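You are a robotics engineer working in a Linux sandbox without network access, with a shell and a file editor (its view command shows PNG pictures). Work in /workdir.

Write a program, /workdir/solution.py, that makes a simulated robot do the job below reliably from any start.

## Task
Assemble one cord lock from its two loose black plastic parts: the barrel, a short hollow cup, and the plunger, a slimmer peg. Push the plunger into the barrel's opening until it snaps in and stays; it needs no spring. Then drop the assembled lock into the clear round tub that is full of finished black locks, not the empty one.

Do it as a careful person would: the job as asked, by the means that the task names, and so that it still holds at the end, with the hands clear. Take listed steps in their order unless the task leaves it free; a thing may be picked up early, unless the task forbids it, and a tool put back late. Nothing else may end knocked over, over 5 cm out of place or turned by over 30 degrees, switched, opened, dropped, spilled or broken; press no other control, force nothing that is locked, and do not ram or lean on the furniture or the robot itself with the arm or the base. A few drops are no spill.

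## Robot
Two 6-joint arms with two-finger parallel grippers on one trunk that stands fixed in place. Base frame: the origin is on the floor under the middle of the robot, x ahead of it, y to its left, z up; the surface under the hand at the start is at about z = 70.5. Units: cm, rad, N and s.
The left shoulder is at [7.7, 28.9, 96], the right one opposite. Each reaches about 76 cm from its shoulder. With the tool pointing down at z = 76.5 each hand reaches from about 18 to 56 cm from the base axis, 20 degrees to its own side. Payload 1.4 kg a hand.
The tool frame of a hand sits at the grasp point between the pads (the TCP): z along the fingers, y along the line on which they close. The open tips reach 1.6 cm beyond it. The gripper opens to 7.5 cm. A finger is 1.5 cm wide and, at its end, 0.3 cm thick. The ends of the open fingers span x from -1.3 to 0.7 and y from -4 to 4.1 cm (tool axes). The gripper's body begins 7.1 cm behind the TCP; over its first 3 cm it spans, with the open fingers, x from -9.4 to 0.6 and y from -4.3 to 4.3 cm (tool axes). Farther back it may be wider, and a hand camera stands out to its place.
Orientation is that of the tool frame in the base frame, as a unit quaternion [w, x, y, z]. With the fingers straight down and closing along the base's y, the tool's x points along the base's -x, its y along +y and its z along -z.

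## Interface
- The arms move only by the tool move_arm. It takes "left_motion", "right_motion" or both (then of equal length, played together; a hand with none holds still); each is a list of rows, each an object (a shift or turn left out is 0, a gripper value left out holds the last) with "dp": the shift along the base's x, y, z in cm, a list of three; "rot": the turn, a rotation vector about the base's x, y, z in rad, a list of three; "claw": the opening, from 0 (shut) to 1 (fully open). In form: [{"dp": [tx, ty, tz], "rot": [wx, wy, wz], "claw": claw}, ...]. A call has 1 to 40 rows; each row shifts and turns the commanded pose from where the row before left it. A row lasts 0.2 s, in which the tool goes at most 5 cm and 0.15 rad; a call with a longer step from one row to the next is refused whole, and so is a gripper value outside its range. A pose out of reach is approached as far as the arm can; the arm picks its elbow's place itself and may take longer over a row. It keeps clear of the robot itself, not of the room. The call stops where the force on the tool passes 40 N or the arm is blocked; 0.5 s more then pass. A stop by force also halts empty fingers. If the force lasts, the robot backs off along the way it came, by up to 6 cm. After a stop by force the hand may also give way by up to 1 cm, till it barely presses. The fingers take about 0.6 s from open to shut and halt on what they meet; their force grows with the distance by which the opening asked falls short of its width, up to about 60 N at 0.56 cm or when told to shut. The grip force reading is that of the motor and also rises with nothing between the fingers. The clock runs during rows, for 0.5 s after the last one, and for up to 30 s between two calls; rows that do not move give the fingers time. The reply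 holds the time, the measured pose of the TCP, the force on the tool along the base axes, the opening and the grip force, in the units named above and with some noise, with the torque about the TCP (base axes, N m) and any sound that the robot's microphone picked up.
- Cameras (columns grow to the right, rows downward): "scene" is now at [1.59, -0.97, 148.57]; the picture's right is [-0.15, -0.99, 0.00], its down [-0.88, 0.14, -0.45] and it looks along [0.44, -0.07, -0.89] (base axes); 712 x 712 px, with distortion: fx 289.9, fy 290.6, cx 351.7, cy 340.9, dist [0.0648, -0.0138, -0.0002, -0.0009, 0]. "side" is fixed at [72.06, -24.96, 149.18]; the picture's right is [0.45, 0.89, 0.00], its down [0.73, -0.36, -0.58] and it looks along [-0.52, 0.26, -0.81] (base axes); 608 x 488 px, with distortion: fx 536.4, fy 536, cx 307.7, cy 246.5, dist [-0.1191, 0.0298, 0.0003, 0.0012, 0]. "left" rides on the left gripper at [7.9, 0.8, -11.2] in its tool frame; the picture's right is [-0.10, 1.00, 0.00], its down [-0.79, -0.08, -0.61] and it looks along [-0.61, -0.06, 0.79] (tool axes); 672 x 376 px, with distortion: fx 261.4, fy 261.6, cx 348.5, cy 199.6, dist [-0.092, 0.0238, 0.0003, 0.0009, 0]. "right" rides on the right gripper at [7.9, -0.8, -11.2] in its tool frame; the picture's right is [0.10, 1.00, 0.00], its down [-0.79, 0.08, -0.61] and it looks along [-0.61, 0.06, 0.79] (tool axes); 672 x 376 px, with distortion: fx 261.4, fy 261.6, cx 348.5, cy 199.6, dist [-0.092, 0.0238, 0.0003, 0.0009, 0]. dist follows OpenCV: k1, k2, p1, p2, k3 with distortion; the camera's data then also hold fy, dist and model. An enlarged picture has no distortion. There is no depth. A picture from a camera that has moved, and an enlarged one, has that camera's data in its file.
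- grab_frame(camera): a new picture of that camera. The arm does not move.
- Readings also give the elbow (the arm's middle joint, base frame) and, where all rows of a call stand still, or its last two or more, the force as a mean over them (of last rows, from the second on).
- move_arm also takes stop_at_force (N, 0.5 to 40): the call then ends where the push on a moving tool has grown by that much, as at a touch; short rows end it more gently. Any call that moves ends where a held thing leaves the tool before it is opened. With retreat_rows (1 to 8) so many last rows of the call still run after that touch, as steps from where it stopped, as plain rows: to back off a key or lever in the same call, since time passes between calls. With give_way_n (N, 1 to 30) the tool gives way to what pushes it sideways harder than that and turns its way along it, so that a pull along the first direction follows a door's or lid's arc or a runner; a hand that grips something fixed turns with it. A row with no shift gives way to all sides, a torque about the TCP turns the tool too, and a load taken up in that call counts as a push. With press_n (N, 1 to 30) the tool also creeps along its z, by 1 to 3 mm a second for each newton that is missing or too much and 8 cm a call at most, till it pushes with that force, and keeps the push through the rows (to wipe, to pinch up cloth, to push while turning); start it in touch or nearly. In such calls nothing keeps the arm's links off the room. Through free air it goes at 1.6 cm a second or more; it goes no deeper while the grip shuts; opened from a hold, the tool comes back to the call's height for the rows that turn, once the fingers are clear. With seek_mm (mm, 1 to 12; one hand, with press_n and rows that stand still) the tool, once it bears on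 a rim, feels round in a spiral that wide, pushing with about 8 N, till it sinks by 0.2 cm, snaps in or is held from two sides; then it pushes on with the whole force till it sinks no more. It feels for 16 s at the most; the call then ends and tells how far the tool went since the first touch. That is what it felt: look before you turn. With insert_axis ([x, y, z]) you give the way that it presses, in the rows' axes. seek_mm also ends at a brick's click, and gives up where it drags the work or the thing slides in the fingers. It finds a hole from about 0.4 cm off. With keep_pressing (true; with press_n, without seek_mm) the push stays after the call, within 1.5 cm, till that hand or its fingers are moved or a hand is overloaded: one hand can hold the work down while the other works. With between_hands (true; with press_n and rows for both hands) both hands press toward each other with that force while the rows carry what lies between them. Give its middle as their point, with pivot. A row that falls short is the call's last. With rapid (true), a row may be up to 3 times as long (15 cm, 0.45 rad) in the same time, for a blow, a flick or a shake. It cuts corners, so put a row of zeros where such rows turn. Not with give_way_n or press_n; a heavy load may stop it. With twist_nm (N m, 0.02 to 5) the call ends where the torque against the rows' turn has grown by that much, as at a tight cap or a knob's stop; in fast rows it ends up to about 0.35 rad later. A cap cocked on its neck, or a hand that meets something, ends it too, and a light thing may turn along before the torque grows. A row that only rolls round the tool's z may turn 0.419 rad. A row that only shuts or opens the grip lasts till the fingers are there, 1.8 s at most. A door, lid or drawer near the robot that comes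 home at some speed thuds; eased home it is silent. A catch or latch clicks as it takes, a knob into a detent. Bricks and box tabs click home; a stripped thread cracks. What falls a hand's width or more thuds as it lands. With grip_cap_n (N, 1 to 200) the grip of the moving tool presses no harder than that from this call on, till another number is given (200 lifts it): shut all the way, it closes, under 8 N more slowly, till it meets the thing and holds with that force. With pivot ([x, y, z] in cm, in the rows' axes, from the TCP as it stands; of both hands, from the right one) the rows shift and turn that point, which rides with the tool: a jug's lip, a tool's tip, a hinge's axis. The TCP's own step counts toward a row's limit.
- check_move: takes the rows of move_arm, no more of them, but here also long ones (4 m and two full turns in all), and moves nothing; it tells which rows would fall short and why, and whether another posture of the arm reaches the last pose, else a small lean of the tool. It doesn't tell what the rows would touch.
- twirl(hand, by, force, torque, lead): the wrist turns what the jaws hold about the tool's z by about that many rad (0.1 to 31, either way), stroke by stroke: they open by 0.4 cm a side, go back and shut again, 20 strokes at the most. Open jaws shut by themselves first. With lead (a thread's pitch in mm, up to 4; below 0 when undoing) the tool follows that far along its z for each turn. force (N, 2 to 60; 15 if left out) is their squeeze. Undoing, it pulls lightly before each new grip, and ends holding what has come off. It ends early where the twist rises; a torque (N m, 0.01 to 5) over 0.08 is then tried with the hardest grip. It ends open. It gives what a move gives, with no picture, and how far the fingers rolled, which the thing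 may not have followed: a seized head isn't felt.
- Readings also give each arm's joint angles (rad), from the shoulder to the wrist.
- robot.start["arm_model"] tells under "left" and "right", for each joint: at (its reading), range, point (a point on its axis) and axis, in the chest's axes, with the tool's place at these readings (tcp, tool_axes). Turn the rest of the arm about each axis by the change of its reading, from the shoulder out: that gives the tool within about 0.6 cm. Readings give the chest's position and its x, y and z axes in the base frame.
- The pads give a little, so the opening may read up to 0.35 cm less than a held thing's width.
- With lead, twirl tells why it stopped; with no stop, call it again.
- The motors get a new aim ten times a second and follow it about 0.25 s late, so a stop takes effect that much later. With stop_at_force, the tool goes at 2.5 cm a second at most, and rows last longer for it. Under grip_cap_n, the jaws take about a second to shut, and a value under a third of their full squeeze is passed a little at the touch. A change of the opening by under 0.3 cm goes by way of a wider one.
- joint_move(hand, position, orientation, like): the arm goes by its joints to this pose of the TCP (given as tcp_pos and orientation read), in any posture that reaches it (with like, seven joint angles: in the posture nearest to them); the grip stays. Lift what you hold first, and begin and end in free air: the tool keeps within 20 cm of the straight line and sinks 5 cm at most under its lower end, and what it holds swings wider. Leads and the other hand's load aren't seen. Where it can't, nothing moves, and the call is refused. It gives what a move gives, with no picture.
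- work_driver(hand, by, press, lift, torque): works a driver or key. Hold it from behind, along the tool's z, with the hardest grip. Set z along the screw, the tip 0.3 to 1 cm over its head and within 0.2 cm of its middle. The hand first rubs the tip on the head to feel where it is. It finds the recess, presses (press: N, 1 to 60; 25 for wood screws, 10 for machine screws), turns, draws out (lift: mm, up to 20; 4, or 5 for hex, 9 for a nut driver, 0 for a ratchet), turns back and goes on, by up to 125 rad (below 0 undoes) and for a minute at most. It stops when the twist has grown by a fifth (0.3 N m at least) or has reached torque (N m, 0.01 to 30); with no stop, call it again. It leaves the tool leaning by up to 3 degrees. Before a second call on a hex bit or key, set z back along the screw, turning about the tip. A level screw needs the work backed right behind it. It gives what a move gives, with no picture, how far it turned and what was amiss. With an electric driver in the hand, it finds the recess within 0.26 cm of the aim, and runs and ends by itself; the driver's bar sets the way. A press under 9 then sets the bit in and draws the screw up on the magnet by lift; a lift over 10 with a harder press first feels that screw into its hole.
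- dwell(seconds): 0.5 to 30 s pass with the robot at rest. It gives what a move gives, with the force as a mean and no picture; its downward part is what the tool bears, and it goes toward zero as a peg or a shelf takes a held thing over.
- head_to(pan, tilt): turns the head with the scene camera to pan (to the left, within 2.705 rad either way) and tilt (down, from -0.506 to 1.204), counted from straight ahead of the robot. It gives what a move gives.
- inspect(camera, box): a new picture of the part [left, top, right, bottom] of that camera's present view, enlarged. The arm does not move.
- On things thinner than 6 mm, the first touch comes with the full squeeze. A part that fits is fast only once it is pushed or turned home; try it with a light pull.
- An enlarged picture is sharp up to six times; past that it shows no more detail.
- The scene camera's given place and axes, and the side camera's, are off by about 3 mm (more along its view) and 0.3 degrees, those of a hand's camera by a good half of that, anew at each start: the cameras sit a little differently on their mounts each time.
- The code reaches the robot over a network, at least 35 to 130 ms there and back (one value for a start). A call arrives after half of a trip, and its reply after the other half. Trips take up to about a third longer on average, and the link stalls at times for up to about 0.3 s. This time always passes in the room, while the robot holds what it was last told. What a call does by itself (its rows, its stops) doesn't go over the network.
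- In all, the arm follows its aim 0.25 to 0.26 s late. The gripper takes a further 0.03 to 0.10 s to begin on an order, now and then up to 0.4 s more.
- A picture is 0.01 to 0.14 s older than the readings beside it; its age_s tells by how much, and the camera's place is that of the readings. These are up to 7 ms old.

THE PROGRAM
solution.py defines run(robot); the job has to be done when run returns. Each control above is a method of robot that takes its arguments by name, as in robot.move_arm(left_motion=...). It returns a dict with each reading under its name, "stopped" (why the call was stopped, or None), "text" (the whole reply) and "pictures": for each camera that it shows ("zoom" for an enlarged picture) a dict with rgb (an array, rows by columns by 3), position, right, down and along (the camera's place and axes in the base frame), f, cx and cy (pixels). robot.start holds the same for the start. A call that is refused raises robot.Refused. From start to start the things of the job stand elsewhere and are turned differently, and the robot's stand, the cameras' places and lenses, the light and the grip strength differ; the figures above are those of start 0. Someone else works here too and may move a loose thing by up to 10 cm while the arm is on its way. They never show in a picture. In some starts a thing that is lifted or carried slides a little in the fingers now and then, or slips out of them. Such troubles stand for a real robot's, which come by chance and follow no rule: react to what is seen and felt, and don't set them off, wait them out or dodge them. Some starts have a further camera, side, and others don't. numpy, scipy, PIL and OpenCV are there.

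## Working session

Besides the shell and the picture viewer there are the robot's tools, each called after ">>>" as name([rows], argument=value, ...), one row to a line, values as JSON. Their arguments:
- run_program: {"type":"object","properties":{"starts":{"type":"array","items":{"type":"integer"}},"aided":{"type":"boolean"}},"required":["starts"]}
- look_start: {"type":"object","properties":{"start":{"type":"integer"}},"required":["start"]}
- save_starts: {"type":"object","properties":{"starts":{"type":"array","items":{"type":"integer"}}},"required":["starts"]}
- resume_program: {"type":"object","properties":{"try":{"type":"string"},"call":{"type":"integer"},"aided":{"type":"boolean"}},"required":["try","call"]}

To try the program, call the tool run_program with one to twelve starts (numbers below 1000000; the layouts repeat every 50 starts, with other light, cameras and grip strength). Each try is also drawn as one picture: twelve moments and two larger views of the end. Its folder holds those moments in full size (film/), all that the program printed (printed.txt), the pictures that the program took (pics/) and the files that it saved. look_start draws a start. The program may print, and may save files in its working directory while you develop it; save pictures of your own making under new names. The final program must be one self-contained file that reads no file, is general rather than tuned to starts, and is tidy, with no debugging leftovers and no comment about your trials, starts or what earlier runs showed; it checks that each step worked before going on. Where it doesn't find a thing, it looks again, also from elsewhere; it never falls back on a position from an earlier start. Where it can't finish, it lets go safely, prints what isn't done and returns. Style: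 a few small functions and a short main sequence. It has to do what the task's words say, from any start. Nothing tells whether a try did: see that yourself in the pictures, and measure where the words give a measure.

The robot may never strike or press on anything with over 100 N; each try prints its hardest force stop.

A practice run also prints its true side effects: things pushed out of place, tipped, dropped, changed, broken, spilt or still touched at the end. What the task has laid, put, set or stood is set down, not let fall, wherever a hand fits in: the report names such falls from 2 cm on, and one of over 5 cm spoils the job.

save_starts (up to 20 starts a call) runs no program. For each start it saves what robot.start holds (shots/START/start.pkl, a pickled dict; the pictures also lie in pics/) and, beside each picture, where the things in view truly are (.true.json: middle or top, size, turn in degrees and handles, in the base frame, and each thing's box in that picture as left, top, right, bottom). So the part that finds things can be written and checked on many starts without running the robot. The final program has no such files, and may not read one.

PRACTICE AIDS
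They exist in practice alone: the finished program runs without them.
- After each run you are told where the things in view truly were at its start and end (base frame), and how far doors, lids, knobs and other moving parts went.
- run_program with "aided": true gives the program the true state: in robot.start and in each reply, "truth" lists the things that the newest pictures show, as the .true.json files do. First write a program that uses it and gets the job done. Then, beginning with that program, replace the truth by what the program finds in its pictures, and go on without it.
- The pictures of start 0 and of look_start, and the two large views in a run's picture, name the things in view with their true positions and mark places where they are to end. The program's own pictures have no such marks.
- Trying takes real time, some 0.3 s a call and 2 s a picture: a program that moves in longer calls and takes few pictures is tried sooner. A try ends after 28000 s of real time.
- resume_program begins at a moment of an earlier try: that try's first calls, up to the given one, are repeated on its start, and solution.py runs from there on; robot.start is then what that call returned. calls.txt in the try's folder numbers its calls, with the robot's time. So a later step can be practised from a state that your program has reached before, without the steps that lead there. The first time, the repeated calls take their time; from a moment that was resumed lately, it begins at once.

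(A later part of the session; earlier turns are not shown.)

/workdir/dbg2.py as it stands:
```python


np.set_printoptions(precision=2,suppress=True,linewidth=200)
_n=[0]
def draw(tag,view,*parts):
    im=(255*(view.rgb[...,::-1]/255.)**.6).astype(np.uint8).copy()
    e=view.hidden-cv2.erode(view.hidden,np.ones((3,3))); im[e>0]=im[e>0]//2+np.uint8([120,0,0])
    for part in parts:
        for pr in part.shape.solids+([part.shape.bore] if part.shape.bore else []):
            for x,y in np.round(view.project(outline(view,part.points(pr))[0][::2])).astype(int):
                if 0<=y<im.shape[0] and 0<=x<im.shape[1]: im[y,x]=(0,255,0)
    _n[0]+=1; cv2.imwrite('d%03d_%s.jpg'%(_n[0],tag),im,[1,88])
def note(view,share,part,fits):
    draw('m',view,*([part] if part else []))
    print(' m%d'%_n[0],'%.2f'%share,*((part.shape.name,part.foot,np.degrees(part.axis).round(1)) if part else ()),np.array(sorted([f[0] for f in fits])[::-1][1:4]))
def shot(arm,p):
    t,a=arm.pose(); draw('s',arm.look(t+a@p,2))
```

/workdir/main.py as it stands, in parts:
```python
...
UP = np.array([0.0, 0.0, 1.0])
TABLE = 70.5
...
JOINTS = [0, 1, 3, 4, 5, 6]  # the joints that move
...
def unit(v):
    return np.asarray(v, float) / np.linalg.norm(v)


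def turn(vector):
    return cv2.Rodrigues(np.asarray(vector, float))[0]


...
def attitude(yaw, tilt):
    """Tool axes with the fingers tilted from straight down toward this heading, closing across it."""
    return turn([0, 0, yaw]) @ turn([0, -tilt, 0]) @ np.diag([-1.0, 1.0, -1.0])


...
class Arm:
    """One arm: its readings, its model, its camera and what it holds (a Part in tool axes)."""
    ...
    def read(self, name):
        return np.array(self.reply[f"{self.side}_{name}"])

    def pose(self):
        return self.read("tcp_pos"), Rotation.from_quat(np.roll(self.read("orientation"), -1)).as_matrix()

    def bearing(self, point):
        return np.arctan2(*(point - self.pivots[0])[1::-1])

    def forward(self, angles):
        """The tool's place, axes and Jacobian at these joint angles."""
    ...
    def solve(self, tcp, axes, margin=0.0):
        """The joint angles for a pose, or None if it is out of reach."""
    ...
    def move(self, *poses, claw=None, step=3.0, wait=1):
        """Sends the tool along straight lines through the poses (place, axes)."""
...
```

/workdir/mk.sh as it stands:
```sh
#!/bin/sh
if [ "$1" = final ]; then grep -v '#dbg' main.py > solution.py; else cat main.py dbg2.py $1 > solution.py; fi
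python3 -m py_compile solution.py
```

```bash
cd /workdir; sed -n 338,360p main.py; cat body_snap.py; cat runs/016_start4/printed.txt | head -80
```

```text
            step = np.linalg.solve(jacobian.T @ jacobian + 0.05 * np.eye(6), jacobian.T @ error)
            angles = angles + step * min(1, 0.4 / np.abs(step).max())
            angles = np.clip(angles, self.range[:, 0] + margin, self.range[:, 1] - margin)
        return None

    def move(self, *poses, claw=None, step=3.0, wait=1):
        """Sends the tool along straight lines through the poses (place, axes)."""
        rows = []
        for tcp, axes in poses:
            shift, spin = tcp - self.aim[0], rotvec(axes @ self.aim[1].T)
            count = int(max(np.linalg.norm(shift) / step, np.linalg.norm(spin) / min(0.12, 0.2 * step))) + 1
            rows += [{"dp": (shift / count).tolist(), "rot": (spin / count).tolist()} for _ in range(count)]
            self.aim = tcp, axes
        rows += [{"dp": [0, 0, 0]} for _ in range(wait)]
        if claw is not None:
            rows[0]["claw"] = claw
        for first in range(0, len(rows), 40):
            self.reply = self.robot.move_arm(**{f"{self.side}_motion": rows[first:first + 40]})
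            if self.reply["stopped"]:
                self.aim = self.pose()
                raise Setback(f"the arm stopped: {self.reply['stopped']}")

    def rise(self, height, **options):
def find(arm,shape,foot,axis=UP,zoom=3,slack=3,span=None):
    v=arm.look(foot+.75*axis,zoom)
    c,f=match(v,shape,foot,axis,slack)
    f,a,q=fit([v],shape,f,axis,slack=2,reach=.2,spans=[span or (.1,9)])
    print('find',round(c,2),f,np.degrees(a[:2]),round(q,2)); draw('find',v,(shape,f,a))
    return v,f,a
def level(view,foot,axis):
    R=swing(axis,UP); return view.moved(R@(view.eye-foot-1.5*axis),R@view.axes)
def grown(m,k=9): return cv2.dilate(m,np.ones((k,k)))
def run(robot):
    L=Arm(robot,'left'); W=Arm(robot,'right')
    T=truth(robot.start); B=T['lock barrel']-[0,0,.7]; P=T['lock plunger']-[0,0,.7]
    yawof=lambda X:np.arctan2(X[1]-30,X[0]-6)
    tilt=.7; R=attitude(yawof(P),tilt); h=heading(yawof(P))
    L.move((P-3*h+[0,0,12]-R@L.tip,R),(P-3*h+[0,0,5]-R@L.tip,R))
    calibrate_tip(L)
    v,P,a=find(L,PLUNGER,P)
    R=swing(UP,a)@R
    lag=np.array([0,0,.45])
    corner=.92
    for hgt in (1.5,0,0,0,0):
        goal=P+a*(corner+hgt)-R@L.tip
        L.move((goal+[0,0,2]-lag,R),(goal-lag,R),claw=.36,step=1)
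        lag=L.pose()[0]-L.aim[0]
        v,P,a=find(L,PLUNGER,P,a,zoom=5.5,slack=1)
        tcp,ax=L.seen_from(v); err=tcp+ax@L.tip-(P+a*corner)
        print('lag',lag,'err',err,'roll',np.degrees(ax[:,1]@a))
        if hgt==0 and np.linalg.norm(err)<.13: break
    def watch(X,az,el=.5,d=28):
        Rw=attitude(az,.8); eye=X+[0,0,1.5]-d*heading(az,-el)
        tcp=eye-Rw@W.mount[0]; print('watch',tcp,W.solve(tcp,Rw))
        W.move((tcp+[0,0,6],Rw),(tcp,Rw),rest=3)
    L.move(claw=0,rest=6)
    print('width',L.read('gripper_width'),L.read('grip_force'))
    held=ax.T@(P-tcp),ax.T@a
    L.move((L.aim[0]+[0,0,3],R),step=1)
    tcp,ax=L.pose()
    v,P,a=find(L,PLUNGER,tcp+ax@held[0],ax@held[1],zoom=5.5,slack=.5,span=(-1,9))
    tcp,ax=L.seen_from(v); held=ax.T@(P-tcp),ax.T@a; print('held',held)
    R=turn([0,0,yawof(B)-yawof(P)])@R
    L.move((B+[0,0,3.8]-R@held[0],R))
    watch(B,yawof(B)+1.6)
    v,B0,b=find(L,BARREL,B,span=(.5,9))
    vw,Bw,bw=find(W,BARREL,B,zoom=3,slack=4,span=(.5,9))
    vw,Bw,bw=find(W,BARREL,Bw,bw,zoom=6,slack=1,span=(.5,9))
    B=B0
    R=swing(L.pose()[1]@held[1],b)@R
    log=[]
    def note(): log.append((L.solve(*L.aim),L.solve(*L.pose()),L.read('wrist_force'),L.read('moment')))
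    def gauge(both=True):
        nonlocal B,b,Bw,bw
        tcp,ax=L.pose(); P,a=tcp+ax@held[0],ax@held[1]
        v=L.look(P+.1*a,4.5); vw=W.look(Bw+1.5*bw,6)
        tcp,ax=L.seen_from(v); P,a=tcp+ax@held[0],ax@held[1]
        c,B=match(v,BARREL,B,b,1.5)
        B,b,q=fit([v],BARREL,B,b,spans=[(.5,9)],reach=.2,hidden=[grown(silhouette(v,PLUNGER,P,a))])
        Q=swing(b,UP); d,e=Q@(P-B-1.5*b),Q@a
        mono=d
        c,Bw=match(vw,BARREL,Bw,bw,2)
        Bw,bw,qw=fit([vw],BARREL,Bw,bw,slack=1,sway=.05,reach=.2,spans=[(.5,9)],hidden=[grown(silhouette(level(vw,Bw,bw),PLUNGER,d,e),21)])
        vs=[level(v,B,b),level(vw,Bw,bw)]
        hid=[grown(silhouette(x,BARREL,-1.5*UP,UP),5) for x in vs]
        d,e,qp=fit(vs,PLUNGER,d,e,reach=.3,sway=.05,spans=[(-1,9),(-1,.55)],hidden=hid)
        for x in vs: draw('g',x,(BARREL,-1.5*UP,UP),(PLUNGER,d,e))
        Y=turn([0,0,-yaw])
        print('gauge',_n[0],'d',Y@d,'mono',Y@mono,'e',np.degrees(Y@e)[:2].round(1),'b',np.degrees(Y@b)[:2].round(1),'B',Y@B,'q %.2f %.2f %.2f'%(q,qw,qp),'F',Y@L.read('wrist_force'),flush=True)
        note()
        return P,a
    yaw=yawof(B); h=heading(yaw); u=np.cross(UP,h); lean=.35
    Rl=turn(-h*lean)@R
    at=lambda X,Rr:(X-Rr@held[0],Rr)
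    bias=-lag
    for k in range(4):
        target=B+b*(1.5+.14+.35)-.38*u
        L.move(at(target+bias+[0,0,2.5],Rl),step=1.5,rest=1); L.move(at(target+bias,Rl),step=.6)
        bias=L.aim[0]-L.pose()[0]
        P,a=gauge()
        err=P-(B+b*(1.5+.14+.35)-.38*u)
        if np.linalg.norm(err)<.12: break
    X=L.aim[0]+Rl@held[0]
    L.move(at(X-.45*UP,Rl),at(X-.9*UP+1.0*u,Rl),step=.25)
    gauge()
    L.move(at(X-1.0*UP+1.0*u,R),step=.25)
    gauge()
    K=np.array([80,80,80,10,10,10.])
    q0=L.solve(*L.aim); t0,a0=L.pose(); tip0=t0+a0@held[0]
    tcp,_,J=L.forward(q0); lever=a0@held[0]
    unitload=J.T@np.r_[-UP,np.cross(lever,-UP)]/100/K
    print('unitload',unitload)
    for F in np.arange(1,24,1.5):
        L.move(L.forward(q0+F*unitload)[:2],step=.4,rest=2)
        t,a=L.pose(); Y=turn([0,0,-yaw])
        print('push',F,'tip',Y@(t+a@held[0]-tip0),'rot',np.degrees(Y@rotvec(a@a0.T)),'F',Y@L.read('wrist_force'),[l for l in L.reply['text'].split('\n') if 'sound' in l.lower() or 'click' in l.lower()],[k for k in L.reply if 'sound' in k])
        gauge()
    L.move(L.forward(q0)[:2],step=.4,rest=2)
    gauge()
    L.move((L.pose()[0]+[0,0,3],R),step=1)
    draw('w',W.look(Bw+[0,0,3],6)); draw('l',L.look(L.pose()[0]+R@held[0],4))
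    pickle.dump(log,open('log.pkl','wb'))
spot [35.4   8.4  71.25] core -1.51 flank -1.41 around -0.05
spot [53.25 -0.   71.25] core -1.36 flank -0.43 around -0.01
spot [ 75.6  -33.3   71.25] core -1.53 flank -1.23 around -0.96
spot [22.35 -2.25 71.25] core -1.27 flank -1.10 around -0.87
[array([ 55.05, -15.45,  77.1 ]), array([ 30.45, -12.45,  77.1 ])] [array([ 30.45, -12.45,  77.1 ])] [array([35.4 ,  8.4 , 71.25])] [array([53.25, -0.  , 71.25]), array([ 75.6 , -33.3 ,  71.25]), array([22.35, -2.25, 71.25])]
tip [ 0.08  0.08 -0.1 ] 0.0009326013595956084
 m1 0.96 plunger [54.29 -0.72 70.91] [ 0.8  2.3 57.2] []
 m2 0.93 plunger [54.22 -0.73 70.94] [ 0.2  3.5 57.2] []
grip error [-0.32  0.18  1.26] lag [-0.25  0.09  0.39] tilt 0.7
 m3 0.90 plunger [54.21 -0.69 70.93] [ 0.2  3.7 57.2] []
grip error [ 0.02 -0.05  0.15] lag [-0.15  0.06  0.47] tilt 0.7
 m4 0.84 plunger [54.16 -0.65 70.98] [ 0.4  3.6 57.2] []
grip error [ 0.09 -0.12 -0.13] lag [-0.03  0.02  0.39] tilt 0.7
 m5 0.89 plunger [54.23 -0.72 70.94] [ 0.3  3.7 57.2] []
grip error [-0.15  0.06  0.15] lag [-0.03  0.02  0.45] tilt 0.7
 m6 0.89 plunger [54.22 -0.7  70.93] [ 0.1  3.6 57.2] []
grip error [-0.23  0.09 -0.13] lag [-0.14  0.11  0.34] tilt 0.7
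 m7 0.90 plunger [54.23 -0.72 70.93] [ 0.   3.7 57.2] []
grip error [-0.11  0.04 -0.08] lag [-0.12  0.13  0.26] tilt 0.7
 m8 1.00 plunger [54.05 -0.69 73.65] [ 2.6  2.4 57.2] []
held [1.19 0.03 2.19] [-0.66  0.02 -0.75] width 0.95
 m9 1.00 plunger [35.21  8.64 74.29] [ 4.4  1.1 57.1] []
held [1.24 0.04 2.09] [-0.68  0.02 -0.73] width 0.95
 m10 0.99 barrel [36.2   7.56 70.68] [-0.1  3.1 57.2] []
 m11 0.75 barrel [35.92  7.98 70.8 ] [ 2.2  2.6 57.2] []
 m12 1.00 plunger [35.9   7.56 73.47] [10.8 19.  53. ] []
held [1.3  0.04 1.96] [-0.67  0.02 -0.74] width 0.95
entry error across 0.227 side -0.090 up 0.675 lag [-0.06  0.15  0.07]
 m13 0.78 barrel [35.95  8.02 70.81] [ 2.4  2.5 57.2] []
 m14 1.00 plunger [35.71  7.68 72.68] [11.5 18.4 53. ] []
held [1.26 0.04 2.07] [-0.68  0.02 -0.73] width 0.95
entry error across -0.008 side -0.156 up -0.125 lag [-0.11  0.12 -0.02]
 m15 0.78 barrel [35.92  8.   70.83] [ 2.5  2.4 57.2] []
 m16 1.00 plunger [35.81  7.75 72.95] [11.7 18.3 53. ] []
held [1.27 0.04 2.05] [-0.69  0.02 -0.73] width 0.95
entry error across 0.037 side 0.002 up 0.118 lag [-0.04  0.05  0.05]
 m17 0.77 barrel [36.36  8.16 70.78] [ 5.7 -0.8 57. ] [0.6]
depth 0.067 beside 0.267 angle 21.2
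 m18 0.00 []
 m19 1.00 plunger [36.21  8.44 74.96] [12.6 18.2 52.8] []
held [1.29 0.04 2.01] [-0.7   0.02 -0.72] width 0.95
 m20 0.97 barrel [36.4   7.9  70.68] [ 1.5  3.  57.2] []
 m21 0.83 barrel [36.19  7.83 70.74] [ 2.   2.9 57.2] []
 m22 1.00 plunger [35.99  7.89 73.67] [12.7 19.  52.5] []
held [1.3  0.04 1.97] [-0.69  0.02 -0.72] width 0.95
entry error across -0.191 side 0.180 up 0.933 lag [-0.14  0.13  0.01]
 m23 0.79 barrel [36.11  8.04 70.81] [ 2.5  2.3 57.2] []
 m24 1.00 plunger [35.87  7.65 72.78] [13.  18.9 52.5] []
held [1.27 0.04 2.04] [-0.69  0.02 -0.72] width 0.95
entry error across 0.024 side -0.191 up -0.023 lag [-0.23  0.17  0.04]
 m25 0.79 barrel [36.17  8.16 70.79] [ 2.6  2.4 57.2] []
 m26 1.00 plunger [36.05  7.74 72.88] [12.8 18.9 52.5] []
held [1.27 0.04 2.03] [-0.69  0.02 -0.72] width 0.95
entry error across 0.129 side -0.153 up 0.090 lag [-0.09  0.09  0.07]
 m27 0.81 barrel [36.21  8.22 70.77] [ 2.6  2.2 57.2] []
 m28 1.00 plunger [35.8   8.   72.72] [13.  18.7 52.6] []
held [1.28 0.04 2.02] [-0.69  0.02 -0.72] width 0.95
entry error across -0.226 side -0.154 up -0.051 lag [-0.18  0.11  0.  ]
 m29 0.79 barrel [36.2   8.2  70.82] [ 2.6  2.3 57.2] []
 m30 1.00 plunger [36.    8.06 72.8 ] [12.9 18.7 52.6] []
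held [1.27 0.04 2.04] [-0.69  0.01 -0.72] width 0.95
entry error across -0.102 side 0.035 up -0.016 lag [-0.16  0.17 -0.01]
 m31 0.80 barrel [36.14  8.09 70.79] [ 2.5  2.2 57.2] []
 m32 1.00 plunger [36.02  7.95 72.91] [12.9 18.7 52.6] []
held [1.28 0.04 2.03] [-0.69  0.02 -0.72] width 0.95
entry error across -0.043 side 0.072 up 0.118 lag [-0.11  0.13  0.05]
 m33 0.77 barrel [36.45  8.16 70.94] [14.5  2.3 55.4] [0.59]
depth 0.388 beside 0.192 angle 17.1
 m34 0.66 barrel [36.89  7.78 70.88] [ 2.7  2.9 57.2] []
 m35 0.00 []
 m36 1.00 plunger [36.51  8.2  74.52] [ 1.7  3.4 57.2] []
held [1.29 0.04 2.01] [-0.7   0.01 -0.72] width 0.95
 m37 0.99 barrel [36.93  7.59 70.7 ] [ 0.3  4.  57.2] []
 m38 0.76 barrel [36.68  8.09 70.79] [ 2.5  2.5 57.2] []
 m39 1.00 plunger [36.52  7.6  73.54] [11.6 19.9 52.5] []
held [1.3  0.04 1.97] [-0.69  0.02 -0.73] width 0.95
entry error across 0.139 side -0.229 up 0.759 lag [-0.15  0.18 -0.09]
 m40 0.79 barrel [36.72  8.13 70.82] [ 2.7  2.4 57.2] []
 m41 1.00 plunger [36.67  7.73 72.87] [11.7 20.  52.4] []
held [1.27 0.04 2.03] [-0.69  0.02 -0.72] width 0.95
```

```bash
cd /workdir; sed -n 312,332p main.py; cat > e_step.py <<'EOF'

def run(robot):
    arm = Arm(robot, "left")
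    spot = np.array([52., 10., TABLE+8])
    axes = attitude(arm.bearing(spot), 0.7)
    arm.move((spot+3*UP, axes), (spot, axes), wait=3)
    for j, inc in ((3, .002), (4, .002), (1, .0012), (2, .0012), (0, .001)):
        q = arm.solve(*arm.aim)
        J = arm.forward(q)[2]
        print('joint', j, 'lever', np.linalg.norm(J[:3, j]), turn([0,0,-arm.bearing(spot)])@unit(J[:3,j]), 'lag mrad', 1000*(arm.solve(*arm.pose())-q))
        p0 = arm.pose()[0]; q0=arm.solve(*arm.pose()); out = []
        for k in list(range(1, 23)) + list(range(21, -1, -1)):
            d = np.zeros(6); d[j] = k * inc
            arm.move(arm.forward(q + d)[:2], wait=0)
            out.append(((arm.pose()[0] - p0) @ unit(J[:3, j]), np.linalg.norm(np.cross(arm.pose()[0] - p0, unit(J[:3, j])))))
        out = np.array(out)
        print(' cmd step mm', 10*inc*np.linalg.norm(J[:3, j])); print(' along', (10*out[:, 0]).round(1).tolist()); print(' off', (10*out[:, 1]).round(1).tolist())
EOF
./mk.sh e_step.py
```

```text
    def pose(self):
        return self.read("tcp_pos"), Rotation.from_quat(np.roll(self.read("orientation"), -1)).as_matrix()

    def bearing(self, point):
        return np.arctan2(*(point - self.pivots[0])[1::-1])

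    def forward(self, angles):
        """The tool's place, axes and Jacobian at these joint angles."""
        rot, shift, pivots, hinges = np.eye(3), np.zeros(3), [], []
        for pivot, hinge, angle in zip(self.pivots, self.hinges, angles - self.zero):
            pivots.append(rot @ pivot + shift)
            hinges.append(rot @ hinge)
            rot = rot @ turn(hinge * angle)
            shift = pivots[-1] - rot @ pivot
        tcp = rot @ self.rest[0] + shift
        return tcp, rot @ self.rest[1], np.vstack([np.cross(hinges, tcp - pivots).T, np.transpose(hinges)])

    def solve(self, tcp, axes, margin=0.0):
        """The joint angles for a pose, or None if it is out of reach."""
        angles = self.zero
        for _ in range(40):
```

>>> run_program(starts=[4])

```text
start 4: the program ran to its end; ended at 174 s after 221 calls; force stops 0; side effects: none; picture: runs/017_start4/film.png
truly, at the start (base frame, cm): lock barrel middle [36.3, 8.5, 71.2], turned -168.0 degrees; tub of cord locks middle [31.3, -12.5, 73.8], turned -119.0 degrees; empty clear tub middle [56.2, -15.5, 73.8], turned -90.0 degrees; bag of springs middle [35.4, -40.2, 71.7]; lock plunger middle [54.5, 0.0, 71.2], turned -90.0 degrees; kitchen scale tare button middle [56.9, -39.0, 72.4], slid to -0.0 (shut 0.0, open 0.2); kitchen scale middle [65.5, -33.5, 71.4], turned -90.0 degrees
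truly, at the end (base frame, cm): lock barrel middle [36.3, 8.5, 71.2], turned -168.0 degrees; tub of cord locks middle [31.3, -12.5, 73.8], turned -119.0 degrees; lock plunger middle [54.5, 0.0, 71.2], turned -90.0 degrees; empty clear tub middle [56.2, -15.5, 73.8], turned -90.0 degrees; bag of springs middle [35.4, -40.2, 71.7]; kitchen scale tare button middle [56.9, -39.0, 72.4], slid to -0.0 (shut 0.0, open 0.2); kitchen scale middle [65.5, -33.5, 71.4], turned -90.0 degrees
truly, parts that move: kitchen scale tare button slides from 0 (shut) to 2 (open) mm: -0 at the start, -0 to -0 on the way, -0 at the end
.9, 1.3, 1.2, 0.9, 1.1, 1.2, 0.9, 0.9, 1.0, 1.0, 0.9, 1.0, 1.0, 1.0, 1.1, 1.0, 0.9, 1.0, 0.8, 0.9, 1.1, 1.1, 1.0, 0.9, 1.1, 1.1, 1.1, 1.2, 1.1, 1.1, 1.2, 1.2, 1.2]
joint 4 lever 16.624722689066328 [-0.  1.  0.] lag mrad [ 2.42 -3.71 -0.85  2.93  6.38  3.  ]
 cmd step mm 0.3324944537813266
 along [0.4, 0.8, 0.8, 0.8, 1.0, 1.1, 1.7, 1.7, 1.8, 2.8, 2.8, 2.9, 2.9, 3.5, 4.5, 4.4, 4.4, 4.8, 5.0, 5.8, 5.8, 6.3, 5.3, 6.0, 5.4, 5.7, 5.7, 5.5, 5.5, 4.2, 4.5, 4.5, 3.8, 4.0, 4.0, 4.3, 2.9, 2.9, 1.6, 1.8, 1.2, 1.2, 1.0, 1.0]
 off [0.1, 0.1, 0.1, 0.2, 0.2, 0.4, 0.2, 0.2, 0.3, 0.0, 0.1, 0.1, 0.1, 0.1, 0.3, 0.2, 0.3, 0.2, 0.4, 0.4, 0.4, 0.5, 0.6, 0.5, 0.2, 0.4, 0.4, 0.4, 0.4, 0.5, 0.7, 0.7, 0.7, 0.8, 0.8, 0.9, 0.8, 0.8, 0.8, 0.8, 0.8, 0.8, 0.9, 0.9]
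joint 1 lever 51.258494999426816 [-0.34  0.   -0.94] lag mrad [ 0.76 -2.61  1.03  0.33  7.15  1.06]
 cmd step mm 0.6151019399931217
 along [0.0, 0.1, 0.0, -0.0, 0.1, 0.9, 0.9, 0.9, 1.9, 2.1, 2.1, 3.4, 3.4, 4.3, 6.6, 7.2, 7.4, 7.3, 8.7, 8.8, 9.1, 9.5, 9.5, 9.3, 9.4, 9.4, 9.3, 9.3, 9.0, 9.0, 8.9, 9.0, 9.0, 8.7, 7.9, 7.6, 7.6, 7.6, 7.6, 7.7, 7.4, 7.6, 7.5, 7.5]
 off [0.0, 0.2, 0.6, 1.1, 0.3, 0.4, 0.2, 0.7, 0.6, 0.6, 0.6, 0.7, 0.7, 1.3, 0.4, 0.4, 0.2, 0.1, 0.8, 0.4, 0.4, 0.3, 0.3, 0.8, 0.6, 0.5, 0.6, 0.6, 0.5, 0.9, 0.7, 0.7, 0.7, 0.6, 2.0, 1.5, 1.5, 1.4, 1.4, 1.1, 1.3, 1.3, 1.3, 1.3]
joint 2 lever 48.93259248235189 [-0.77  0.   -0.64] lag mrad [ 1.72 14.83 -1.08 -2.49  5.06  1.6 ]
 cmd step mm 0.5871911097882226
 along [-0.1, -0.1, 0.0, 0.8, 2.6, 2.8, 2.7, 2.7, 4.0, 4.1, 5.3, 5.4, 5.5, 7.4, 7.1, 7.1, 8.3, 8.3, 8.3, 9.9, 9.8, 10.0, 9.9, 10.0, 9.9, 9.8, 9.7, 9.6, 7.4, 7.4, 7.4, 7.6, 7.4, 7.1, 7.0, 6.6, 6.6, 5.7, 5.1, 3.1, 1.9, 2.1, 1.4, 1.1]
 off [0.0, 0.0, 0.0, 0.3, 0.3, 0.4, 0.8, 0.8, 0.4, 0.4, 0.6, 0.6, 0.5, 0.2, 0.4, 0.4, 0.5, 0.5, 0.5, 0.7, 0.9, 1.0, 0.9, 0.8, 0.8, 0.8, 0.9, 0.8, 0.7, 0.8, 0.8, 0.7, 0.8, 0.8, 0.8, 0.8, 0.8, 0.9, 0.9, 0.9, 1.0, 1.0, 0.8, 0.9]
joint 0 lever 50.17290117448118 [-0. -1.  0.] lag mrad [ 2.2  12.4   1.72  0.97  3.94  0.41]
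 cmd step mm 0.5017290117448119
 along [0.0, 0.6, 0.3, 0.6, 0.8, 2.0, 2.1, 2.2, 3.4, 3.6, 3.9, 5.7, 6.3, 6.4, 6.3, 7.4, 8.2, 8.2, 9.1, 9.1, 9.1, 10.1, 9.2, 9.6, 9.5, 9.3, 8.6, 8.1, 8.1, 7.8, 7.5, 7.6, 6.9, 6.4, 6.4, 5.8, 5.8, 4.3, 3.7, 3.5, 2.7, 2.1, 1.6, 1.0]
 off [0.0, 0.5, 0.4, 0.5, 0.7, 0.2, 1.4, 1.6, 1.5, 1.9, 1.7, 1.9, 2.1, 2.2, 2.3, 2.4, 2.3, 2.6, 2.5, 2.5, 2.8, 2.7, 2.8, 2.8, 3.0, 3.0, 3.0, 3.0, 3.0, 3.1, 3.1, 3.2, 3.0, 3.3, 3.3, 3.3, 3.4, 3.3, 3.4, 3.6, 3.3, 3.4, 3.5, 3.3]
```

```bash
cd /workdir; head -4 runs/017_start4/printed.txt; cat > e_step.py <<'EOF'

def run(robot):
    arm = Arm(robot, "left")
    spot = np.array([52., 10., TABLE+8])
    axes = attitude(arm.bearing(spot), 0.7)
    Y=turn([0,0,-arm.bearing(spot)])
    arm.move((spot+3*UP, axes), (spot, axes), wait=3)
    q = arm.solve(*arm.aim); p0 = arm.pose()[0]
    def show(tag): print(tag, (10*Y@(arm.pose()[0]-p0)).round(1), (1000*(arm.solve(*arm.pose())-q)).round(1), (1000*arm.read('joint angles')[JOINTS]).round())
    for k in range(4):
        arm.reply=robot.dwell(seconds=1); show('dwell')
    for k in range(6):
        arm.move(wait=2); show('zero')
    for k in range(12):
        d=np.zeros(6); d[3]=.0003*(k%2)
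        arm.move(arm.forward(q+d)[:2],wait=1); show('tiny')
    for k in range(12):
        d=np.zeros(6); d[3]=.03*(1-k%2)
        arm.move(arm.forward(q+d)[:2],wait=1,step=.1); show('j4 %d'%(k%2))
    for k in range(12):
        d=np.zeros(6); d[1]=.03*(1-k%2)
        arm.move(arm.forward(q+d)[:2],wait=1,step=.3); show('j2 %d'%(k%2))
EOF
./mk.sh e_step.py
```

```text
joint 3 lever 24.421716055664834 [-0.87  0.   -0.5 ] lag mrad [  3.33  -4.25 -12.36   8.54   9.35   6.53]
 cmd step mm 0.4884343211132967
 along [0.0, 2.4, 2.5, 4.4, 4.4, 4.5, 4.7, 4.7, 7.0, 7.1, 7.1, 7.9, 9.4, 9.3, 12.3, 12.3, 12.3, 12.3, 13.2, 13.1, 13.4, 13.3, 13.5, 13.4, 13.6, 12.7, 12.9, 12.7, 12.6, 12.8, 10.6, 10.8, 10.8, 10.8, 8.5, 8.8, 8.8, 8.7, 8.7, 6.1, 6.2, 6.2, 6.2, 4.4]
 off [0.0, 0.7, 0.8, 0.7, 0.8, 0.7, 0.7, 0.8, 0.7, 0.9, 0.9, 0.9, 1.3, 1.2, 0.9, 1.1, 1.2, 0.9, 0.9, 1.0, 1.0, 0.9, 1.0, 1.0, 1.0, 1.1, 1.0, 0.9, 1.0, 0.8, 0.9, 1.1, 1.1, 1.0, 0.9, 1.1, 1.1, 1.1, 1.2, 1.1, 1.1, 1.2, 1.2, 1.2]
```

>>> run_program(starts=[4])

```text
start 4: the program ran to its end; ended at 79 s after 47 calls; force stops 0; side effects: none; picture: runs/018_start4/film.png
truly, at the start (base frame, cm): lock barrel middle [36.3, 8.5, 71.2], turned -168.0 degrees; tub of cord locks middle [31.3, -12.5, 73.8], turned -119.0 degrees; empty clear tub middle [56.2, -15.5, 73.8], turned -90.0 degrees; bag of springs middle [35.4, -40.2, 71.7]; lock plunger middle [54.5, 0.0, 71.2], turned -90.0 degrees; kitchen scale tare button middle [56.9, -39.0, 72.4], slid to -0.0 (shut 0.0, open 0.2); kitchen scale middle [65.5, -33.5, 71.4], turned -90.0 degrees
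truly, at the end (base frame, cm): lock barrel middle [36.3, 8.5, 71.2], turned -168.0 degrees; tub of cord locks middle [31.3, -12.5, 73.8], turned -119.0 degrees; lock plunger middle [54.5, 0.0, 71.2], turned -90.0 degrees; empty clear tub middle [56.2, -15.5, 73.8], turned -90.0 degrees; bag of springs middle [35.4, -40.2, 71.7]; kitchen scale tare button middle [56.9, -39.0, 72.4], slid to -0.0 (shut 0.0, open 0.2); kitchen scale middle [65.5, -33.5, 71.4], turned -90.0 degrees
truly, parts that move: kitchen scale tare button slides from 0 (shut) to 2 (open) mm: -0 at the start, -0 to -0 on the way, -0 at the end
] [ 1.  -3.1 -4.  -1.3  5.3  3.6] [ 412.  696. 1820.  -84. 1578.    2.]
tiny [-0.9  0.7 -1. ] [ 1.  -3.1 -4.  -1.3  5.3  3.6] [ 412.  696. 1820.  -84. 1578.    2.]
tiny [-0.9  0.7 -1.1] [ 1.1 -3.1 -3.4 -1.8  5.4  3.6] [ 412.  696. 1820.  -84. 1578.    2.]
j4 0 [-8.7  0.  -5.9] [ 3.1 -2.6 -0.8 29.7  7.1  3.1] [ 414.  696. 1824.  -52. 1578.    3.]
j4 1 [-3.7  0.3 -3.3] [ 0.8 -1.9 -2.2  8.3  2.5  3.3] [ 410.  696. 1826.  -77. 1573.    3.]
j4 0 [-8.5  0.2 -5.9] [ 1.  -2.2 -1.1 28.8  2.2  2.8] [ 410.  696. 1826.  -54. 1573.    3.]
j4 1 [-3.7 -0.1 -3.3] [ 1.9 -2.5  0.5  3.7  3.5  3.6] [ 412.  696. 1826.  -79. 1573.    3.]
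j4 0 [-8.9  0.3 -5.9] [ 0.7 -2.4 -2.3 32.7  1.7  3.1] [ 410.  696. 1824.  -51. 1573.    2.]
j4 1 [-3.8 -0.  -3.3] [ 1.6 -2.2 -1.2  7.1  2.2  1.6] [ 412.  696. 1824.  -75. 1573.    3.]
j4 0 [-7.8  0.4 -5.5] [ 0.7 -1.9 -2.8 28.3  2.4  2.4] [ 410.  696. 1826.  -58. 1573.    2.]
j4 1 [-4.7  0.  -3.9] [ 1.2 -1.9 -1.4 11.3  1.3  2. ] [ 412.  696. 1826.  -72. 1573.    3.]
j4 0 [-7.1  0.4 -5.5] [ 1.2 -1.4 -0.9 21.5  4.   4. ] [ 410.  696. 1826.  -63. 1573.    3.]
j4 1 [-4.   0.3 -3.7] [ 0.8 -1.5 -0.8  6.5  2.5  3.3] [ 410.  696. 1826.  -77. 1573.    3.]
j4 0 [-7.9  0.5 -5.6] [ 0.8 -2.7  0.4 23.9  3.5  4.2] [ 410.  696. 1826.  -59. 1573.    2.]
j4 1 [-5.4  0.1 -4.5] [ 1.7 -1.5 -0.9 13.3  3.2  2.2] [ 412.  696. 1826.  -70. 1573.    3.]
j2 0 [ -6.5   0.6 -13.7] [ 0.1 20.4  2.3 -5.7  1.8  3.7] [ 410.  719. 1827.  -87. 1573.    3.]
j2 1 [ -5.6  -0.2 -11.5] [ 2.1 16.6 -0.7 -1.3  2.7  2.8] [ 412.  714. 1827.  -86. 1573.    3.]
j2 0 [ -6.9   0.7 -13.3] [-0.5 18.9  1.8 -1.8  0.4  1.5] [ 410.  716. 1829.  -86. 1573.    2.]
j2 1 [ -6.3   0.3 -12. ] [ 0.8 16.4  0.8 -0.3  2.2  4.2] [ 410.  714. 1827.  -84. 1573.    3.]
j2 0 [ -6.8   0.2 -13.1] [ 1.  17.8  4.  -4.9  2.4  4.4] [ 412.  717. 1829.  -87. 1573.    3.]
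j2 1 [ -6.4   0.6 -12. ] [ 0.  16.3  1.  -0.4  1.8  3.6] [ 410.  714. 1829.  -86. 1573.    3.]
j2 0 [ -7.4   0.4 -14.6] [ 0.8 22.1 -0.4  1.8  3.1  4.4] [ 410.  721. 1827.  -84. 1573.    3.]
j2 1 [ -6.9   0.1 -13.1] [ 0.9 18.8 -0.3  2.3  0.9  2.7] [ 412.  717. 1824.  -79. 1573.    3.]
j2 0 [ -6.2   0.7 -13.1] [ 0.5 20.3 -2.2  1.1  3.5  3.4] [ 410.  719. 1824.  -84. 1573.    2.]
j2 1 [ -5.5   0.  -12. ] [ 1.5 18.2 -1.1 -2.5  2.3  2.3] [ 412.  716. 1824.  -84. 1573.    3.]
j2 0 [ -6.2   0.6 -13.2] [ 0.1 19.7  0.8 -3.6  1.9  3.7] [ 410.  717. 1826.  -84. 1573.    3.]
j2 1 [ -6.1   0.1 -11.8] [ 1.4 15.8  2.5 -3.7  2.2  2.3] [ 412.  716. 1827.  -84. 1573.    3.]
```

```bash
cd /workdir; cat runs/018_start4/printed.txt
```

```text
dwell [-0.1  0.1  0. ] [ 2.7 -4.2 -5.4 -1.2  6.7  4.3] [ 414.  695. 1820.  -82. 1578.    3.]
dwell [-0.1  0.1 -0.1] [ 2.7 -4.  -5.4 -1.5  6.7  4.3] [ 414.  695. 1820.  -82. 1578.    3.]
dwell [-0.2  0.1 -0.2] [ 2.5 -3.9 -5.1 -1.9  6.5  4.2] [ 412.  695. 1820.  -84. 1578.    3.]
dwell [-0.3  0.1 -0.3] [ 2.5 -3.9 -4.5 -2.4  6.6  4.2] [ 412.  695. 1820.  -84. 1578.    3.]
zero [-0.3  0.1 -0.4] [ 3.2 -2.7 -8.   2.8  8.6  4.6] [ 412.  695. 1820.  -84. 1578.    3.]
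zero [-0.3  0.1 -0.4] [ 3.2 -2.7 -8.   2.8  8.6  4.6] [ 412.  695. 1820.  -84. 1578.    3.]
zero [-0.3  0.2 -0.5] [ 3.  -2.6 -7.8  2.4  8.4  4.4] [ 412.  695. 1820.  -84. 1578.    3.]
zero [-0.3  0.2 -0.5] [ 3.  -2.6 -7.8  2.4  8.4  4.4] [ 412.  695. 1820.  -84. 1578.    3.]
zero [-0.6  0.3 -0.7] [ 2.7 -2.9 -6.2  1.1  8.3  4.2] [ 412.  695. 1820.  -84. 1578.    3.]
zero [-0.6  0.3 -0.7] [ 2.7 -2.9 -6.2  1.1  8.3  4.2] [ 412.  696. 1820.  -84. 1578.    3.]
tiny [-0.6  0.3 -0.8] [ 2.7 -2.6 -6.1  0.8  8.3  4.2] [ 412.  696. 1820.  -84. 1578.    3.]
tiny [-0.6  0.4 -0.8] [ 2.5 -2.7 -5.9  0.7  8.1  4.1] [ 412.  696. 1820.  -84. 1578.    3.]
tiny [-0.6  0.4 -0.8] [ 2.5 -2.7 -5.9  0.7  8.1  4.1] [ 412.  695. 1820.  -84. 1578.    3.]
tiny [-0.7  0.4 -0.8] [ 2.6 -3.  -5.4  0.5  8.2  4.1] [ 412.  696. 1820.  -84. 1578.    3.]
tiny [-0.7  0.9 -0.9] [ 0.6 -2.9 -4.8 -0.6  5.   3.3] [ 412.  696. 1820.  -84. 1578.    2.]
tiny [-0.8  0.8 -0.9] [ 0.9 -3.1 -4.5 -0.7  5.2  3.5] [ 412.  696. 1820.  -84. 1578.    3.]
tiny [-0.7  0.7 -0.9] [ 1.1 -3.  -4.7 -0.6  5.4  3.7] [ 412.  696. 1820.  -84. 1578.    3.]
tiny [-0.8  0.6 -0.9] [ 1.2 -3.2 -4.2 -0.9  5.4  3.7] [ 412.  696. 1820.  -84. 1578.    2.]
tiny [-0.9  0.7 -1. ] [ 1.  -3.1 -4.  -1.3  5.3  3.6] [ 412.  696. 1820.  -84. 1578.    2.]
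tiny [-0.9  0.7 -1. ] [ 1.  -3.1 -4.  -1.3  5.3  3.6] [ 412.  696. 1820.  -84. 1578.    2.]
tiny [-0.9  0.7 -1. ] [ 1.  -3.1 -4.  -1.3  5.3  3.6] [ 412.  696. 1820.  -84. 1578.    2.]
tiny [-0.9  0.7 -1.1] [ 1.1 -3.1 -3.4 -1.8  5.4  3.6] [ 412.  696. 1820.  -84. 1578.    2.]
j4 0 [-8.7  0.  -5.9] [ 3.1 -2.6 -0.8 29.7  7.1  3.1] [ 414.  696. 1824.  -52. 1578.    3.]
j4 1 [-3.7  0.3 -3.3] [ 0.8 -1.9 -2.2  8.3  2.5  3.3] [ 410.  696. 1826.  -77. 1573.    3.]
j4 0 [-8.5  0.2 -5.9] [ 1.  -2.2 -1.1 28.8  2.2  2.8] [ 410.  696. 1826.  -54. 1573.    3.]
j4 1 [-3.7 -0.1 -3.3] [ 1.9 -2.5  0.5  3.7  3.5  3.6] [ 412.  696. 1826.  -79. 1573.    3.]
j4 0 [-8.9  0.3 -5.9] [ 0.7 -2.4 -2.3 32.7  1.7  3.1] [ 410.  696. 1824.  -51. 1573.    2.]
j4 1 [-3.8 -0.  -3.3] [ 1.6 -2.2 -1.2  7.1  2.2  1.6] [ 412.  696. 1824.  -75. 1573.    3.]
j4 0 [-7.8  0.4 -5.5] [ 0.7 -1.9 -2.8 28.3  2.4  2.4] [ 410.  696. 1826.  -58. 1573.    2.]
j4 1 [-4.7  0.  -3.9] [ 1.2 -1.9 -1.4 11.3  1.3  2. ] [ 412.  696. 1826.  -72. 1573.    3.]
j4 0 [-7.1  0.4 -5.5] [ 1.2 -1.4 -0.9 21.5  4.   4. ] [ 410.  696. 1826.  -63. 1573.    3.]
j4 1 [-4.   0.3 -3.7] [ 0.8 -1.5 -0.8  6.5  2.5  3.3] [ 410.  696. 1826.  -77. 1573.    3.]
j4 0 [-7.9  0.5 -5.6] [ 0.8 -2.7  0.4 23.9  3.5  4.2] [ 410.  696. 1826.  -59. 1573.    2.]
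j4 1 [-5.4  0.1 -4.5] [ 1.7 -1.5 -0.9 13.3  3.2  2.2] [ 412.  696. 1826.  -70. 1573.    3.]
j2 0 [ -6.5   0.6 -13.7] [ 0.1 20.4  2.3 -5.7  1.8  3.7] [ 410.  719. 1827.  -87. 1573.    3.]
j2 1 [ -5.6  -0.2 -11.5] [ 2.1 16.6 -0.7 -1.3  2.7  2.8] [ 412.  714. 1827.  -86. 1573.    3.]
j2 0 [ -6.9   0.7 -13.3] [-0.5 18.9  1.8 -1.8  0.4  1.5] [ 410.  716. 1829.  -86. 1573.    2.]
j2 1 [ -6.3   0.3 -12. ] [ 0.8 16.4  0.8 -0.3  2.2  4.2] [ 410.  714. 1827.  -84. 1573.    3.]
j2 0 [ -6.8   0.2 -13.1] [ 1.  17.8  4.  -4.9  2.4  4.4] [ 412.  717. 1829.  -87. 1573.    3.]
j2 1 [ -6.4   0.6 -12. ] [ 0.  16.3  1.  -0.4  1.8  3.6] [ 410.  714. 1829.  -86. 1573.    3.]
j2 0 [ -7.4   0.4 -14.6] [ 0.8 22.1 -0.4  1.8  3.1  4.4] [ 410.  721. 1827.  -84. 1573.    3.]
j2 1 [ -6.9   0.1 -13.1] [ 0.9 18.8 -0.3  2.3  0.9  2.7] [ 412.  717. 1824.  -79. 1573.    3.]
j2 0 [ -6.2   0.7 -13.1] [ 0.5 20.3 -2.2  1.1  3.5  3.4] [ 410.  719. 1824.  -84. 1573.    2.]
j2 1 [ -5.5   0.  -12. ] [ 1.5 18.2 -1.1 -2.5  2.3  2.3] [ 412.  716. 1824.  -84. 1573.    3.]
j2 0 [ -6.2   0.6 -13.2] [ 0.1 19.7  0.8 -3.6  1.9  3.7] [ 410.  717. 1826.  -84. 1573.    3.]
j2 1 [ -6.1   0.1 -11.8] [ 1.4 15.8  2.5 -3.7  2.2  2.3] [ 412.  716. 1827.  -84. 1573.    3.]
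```

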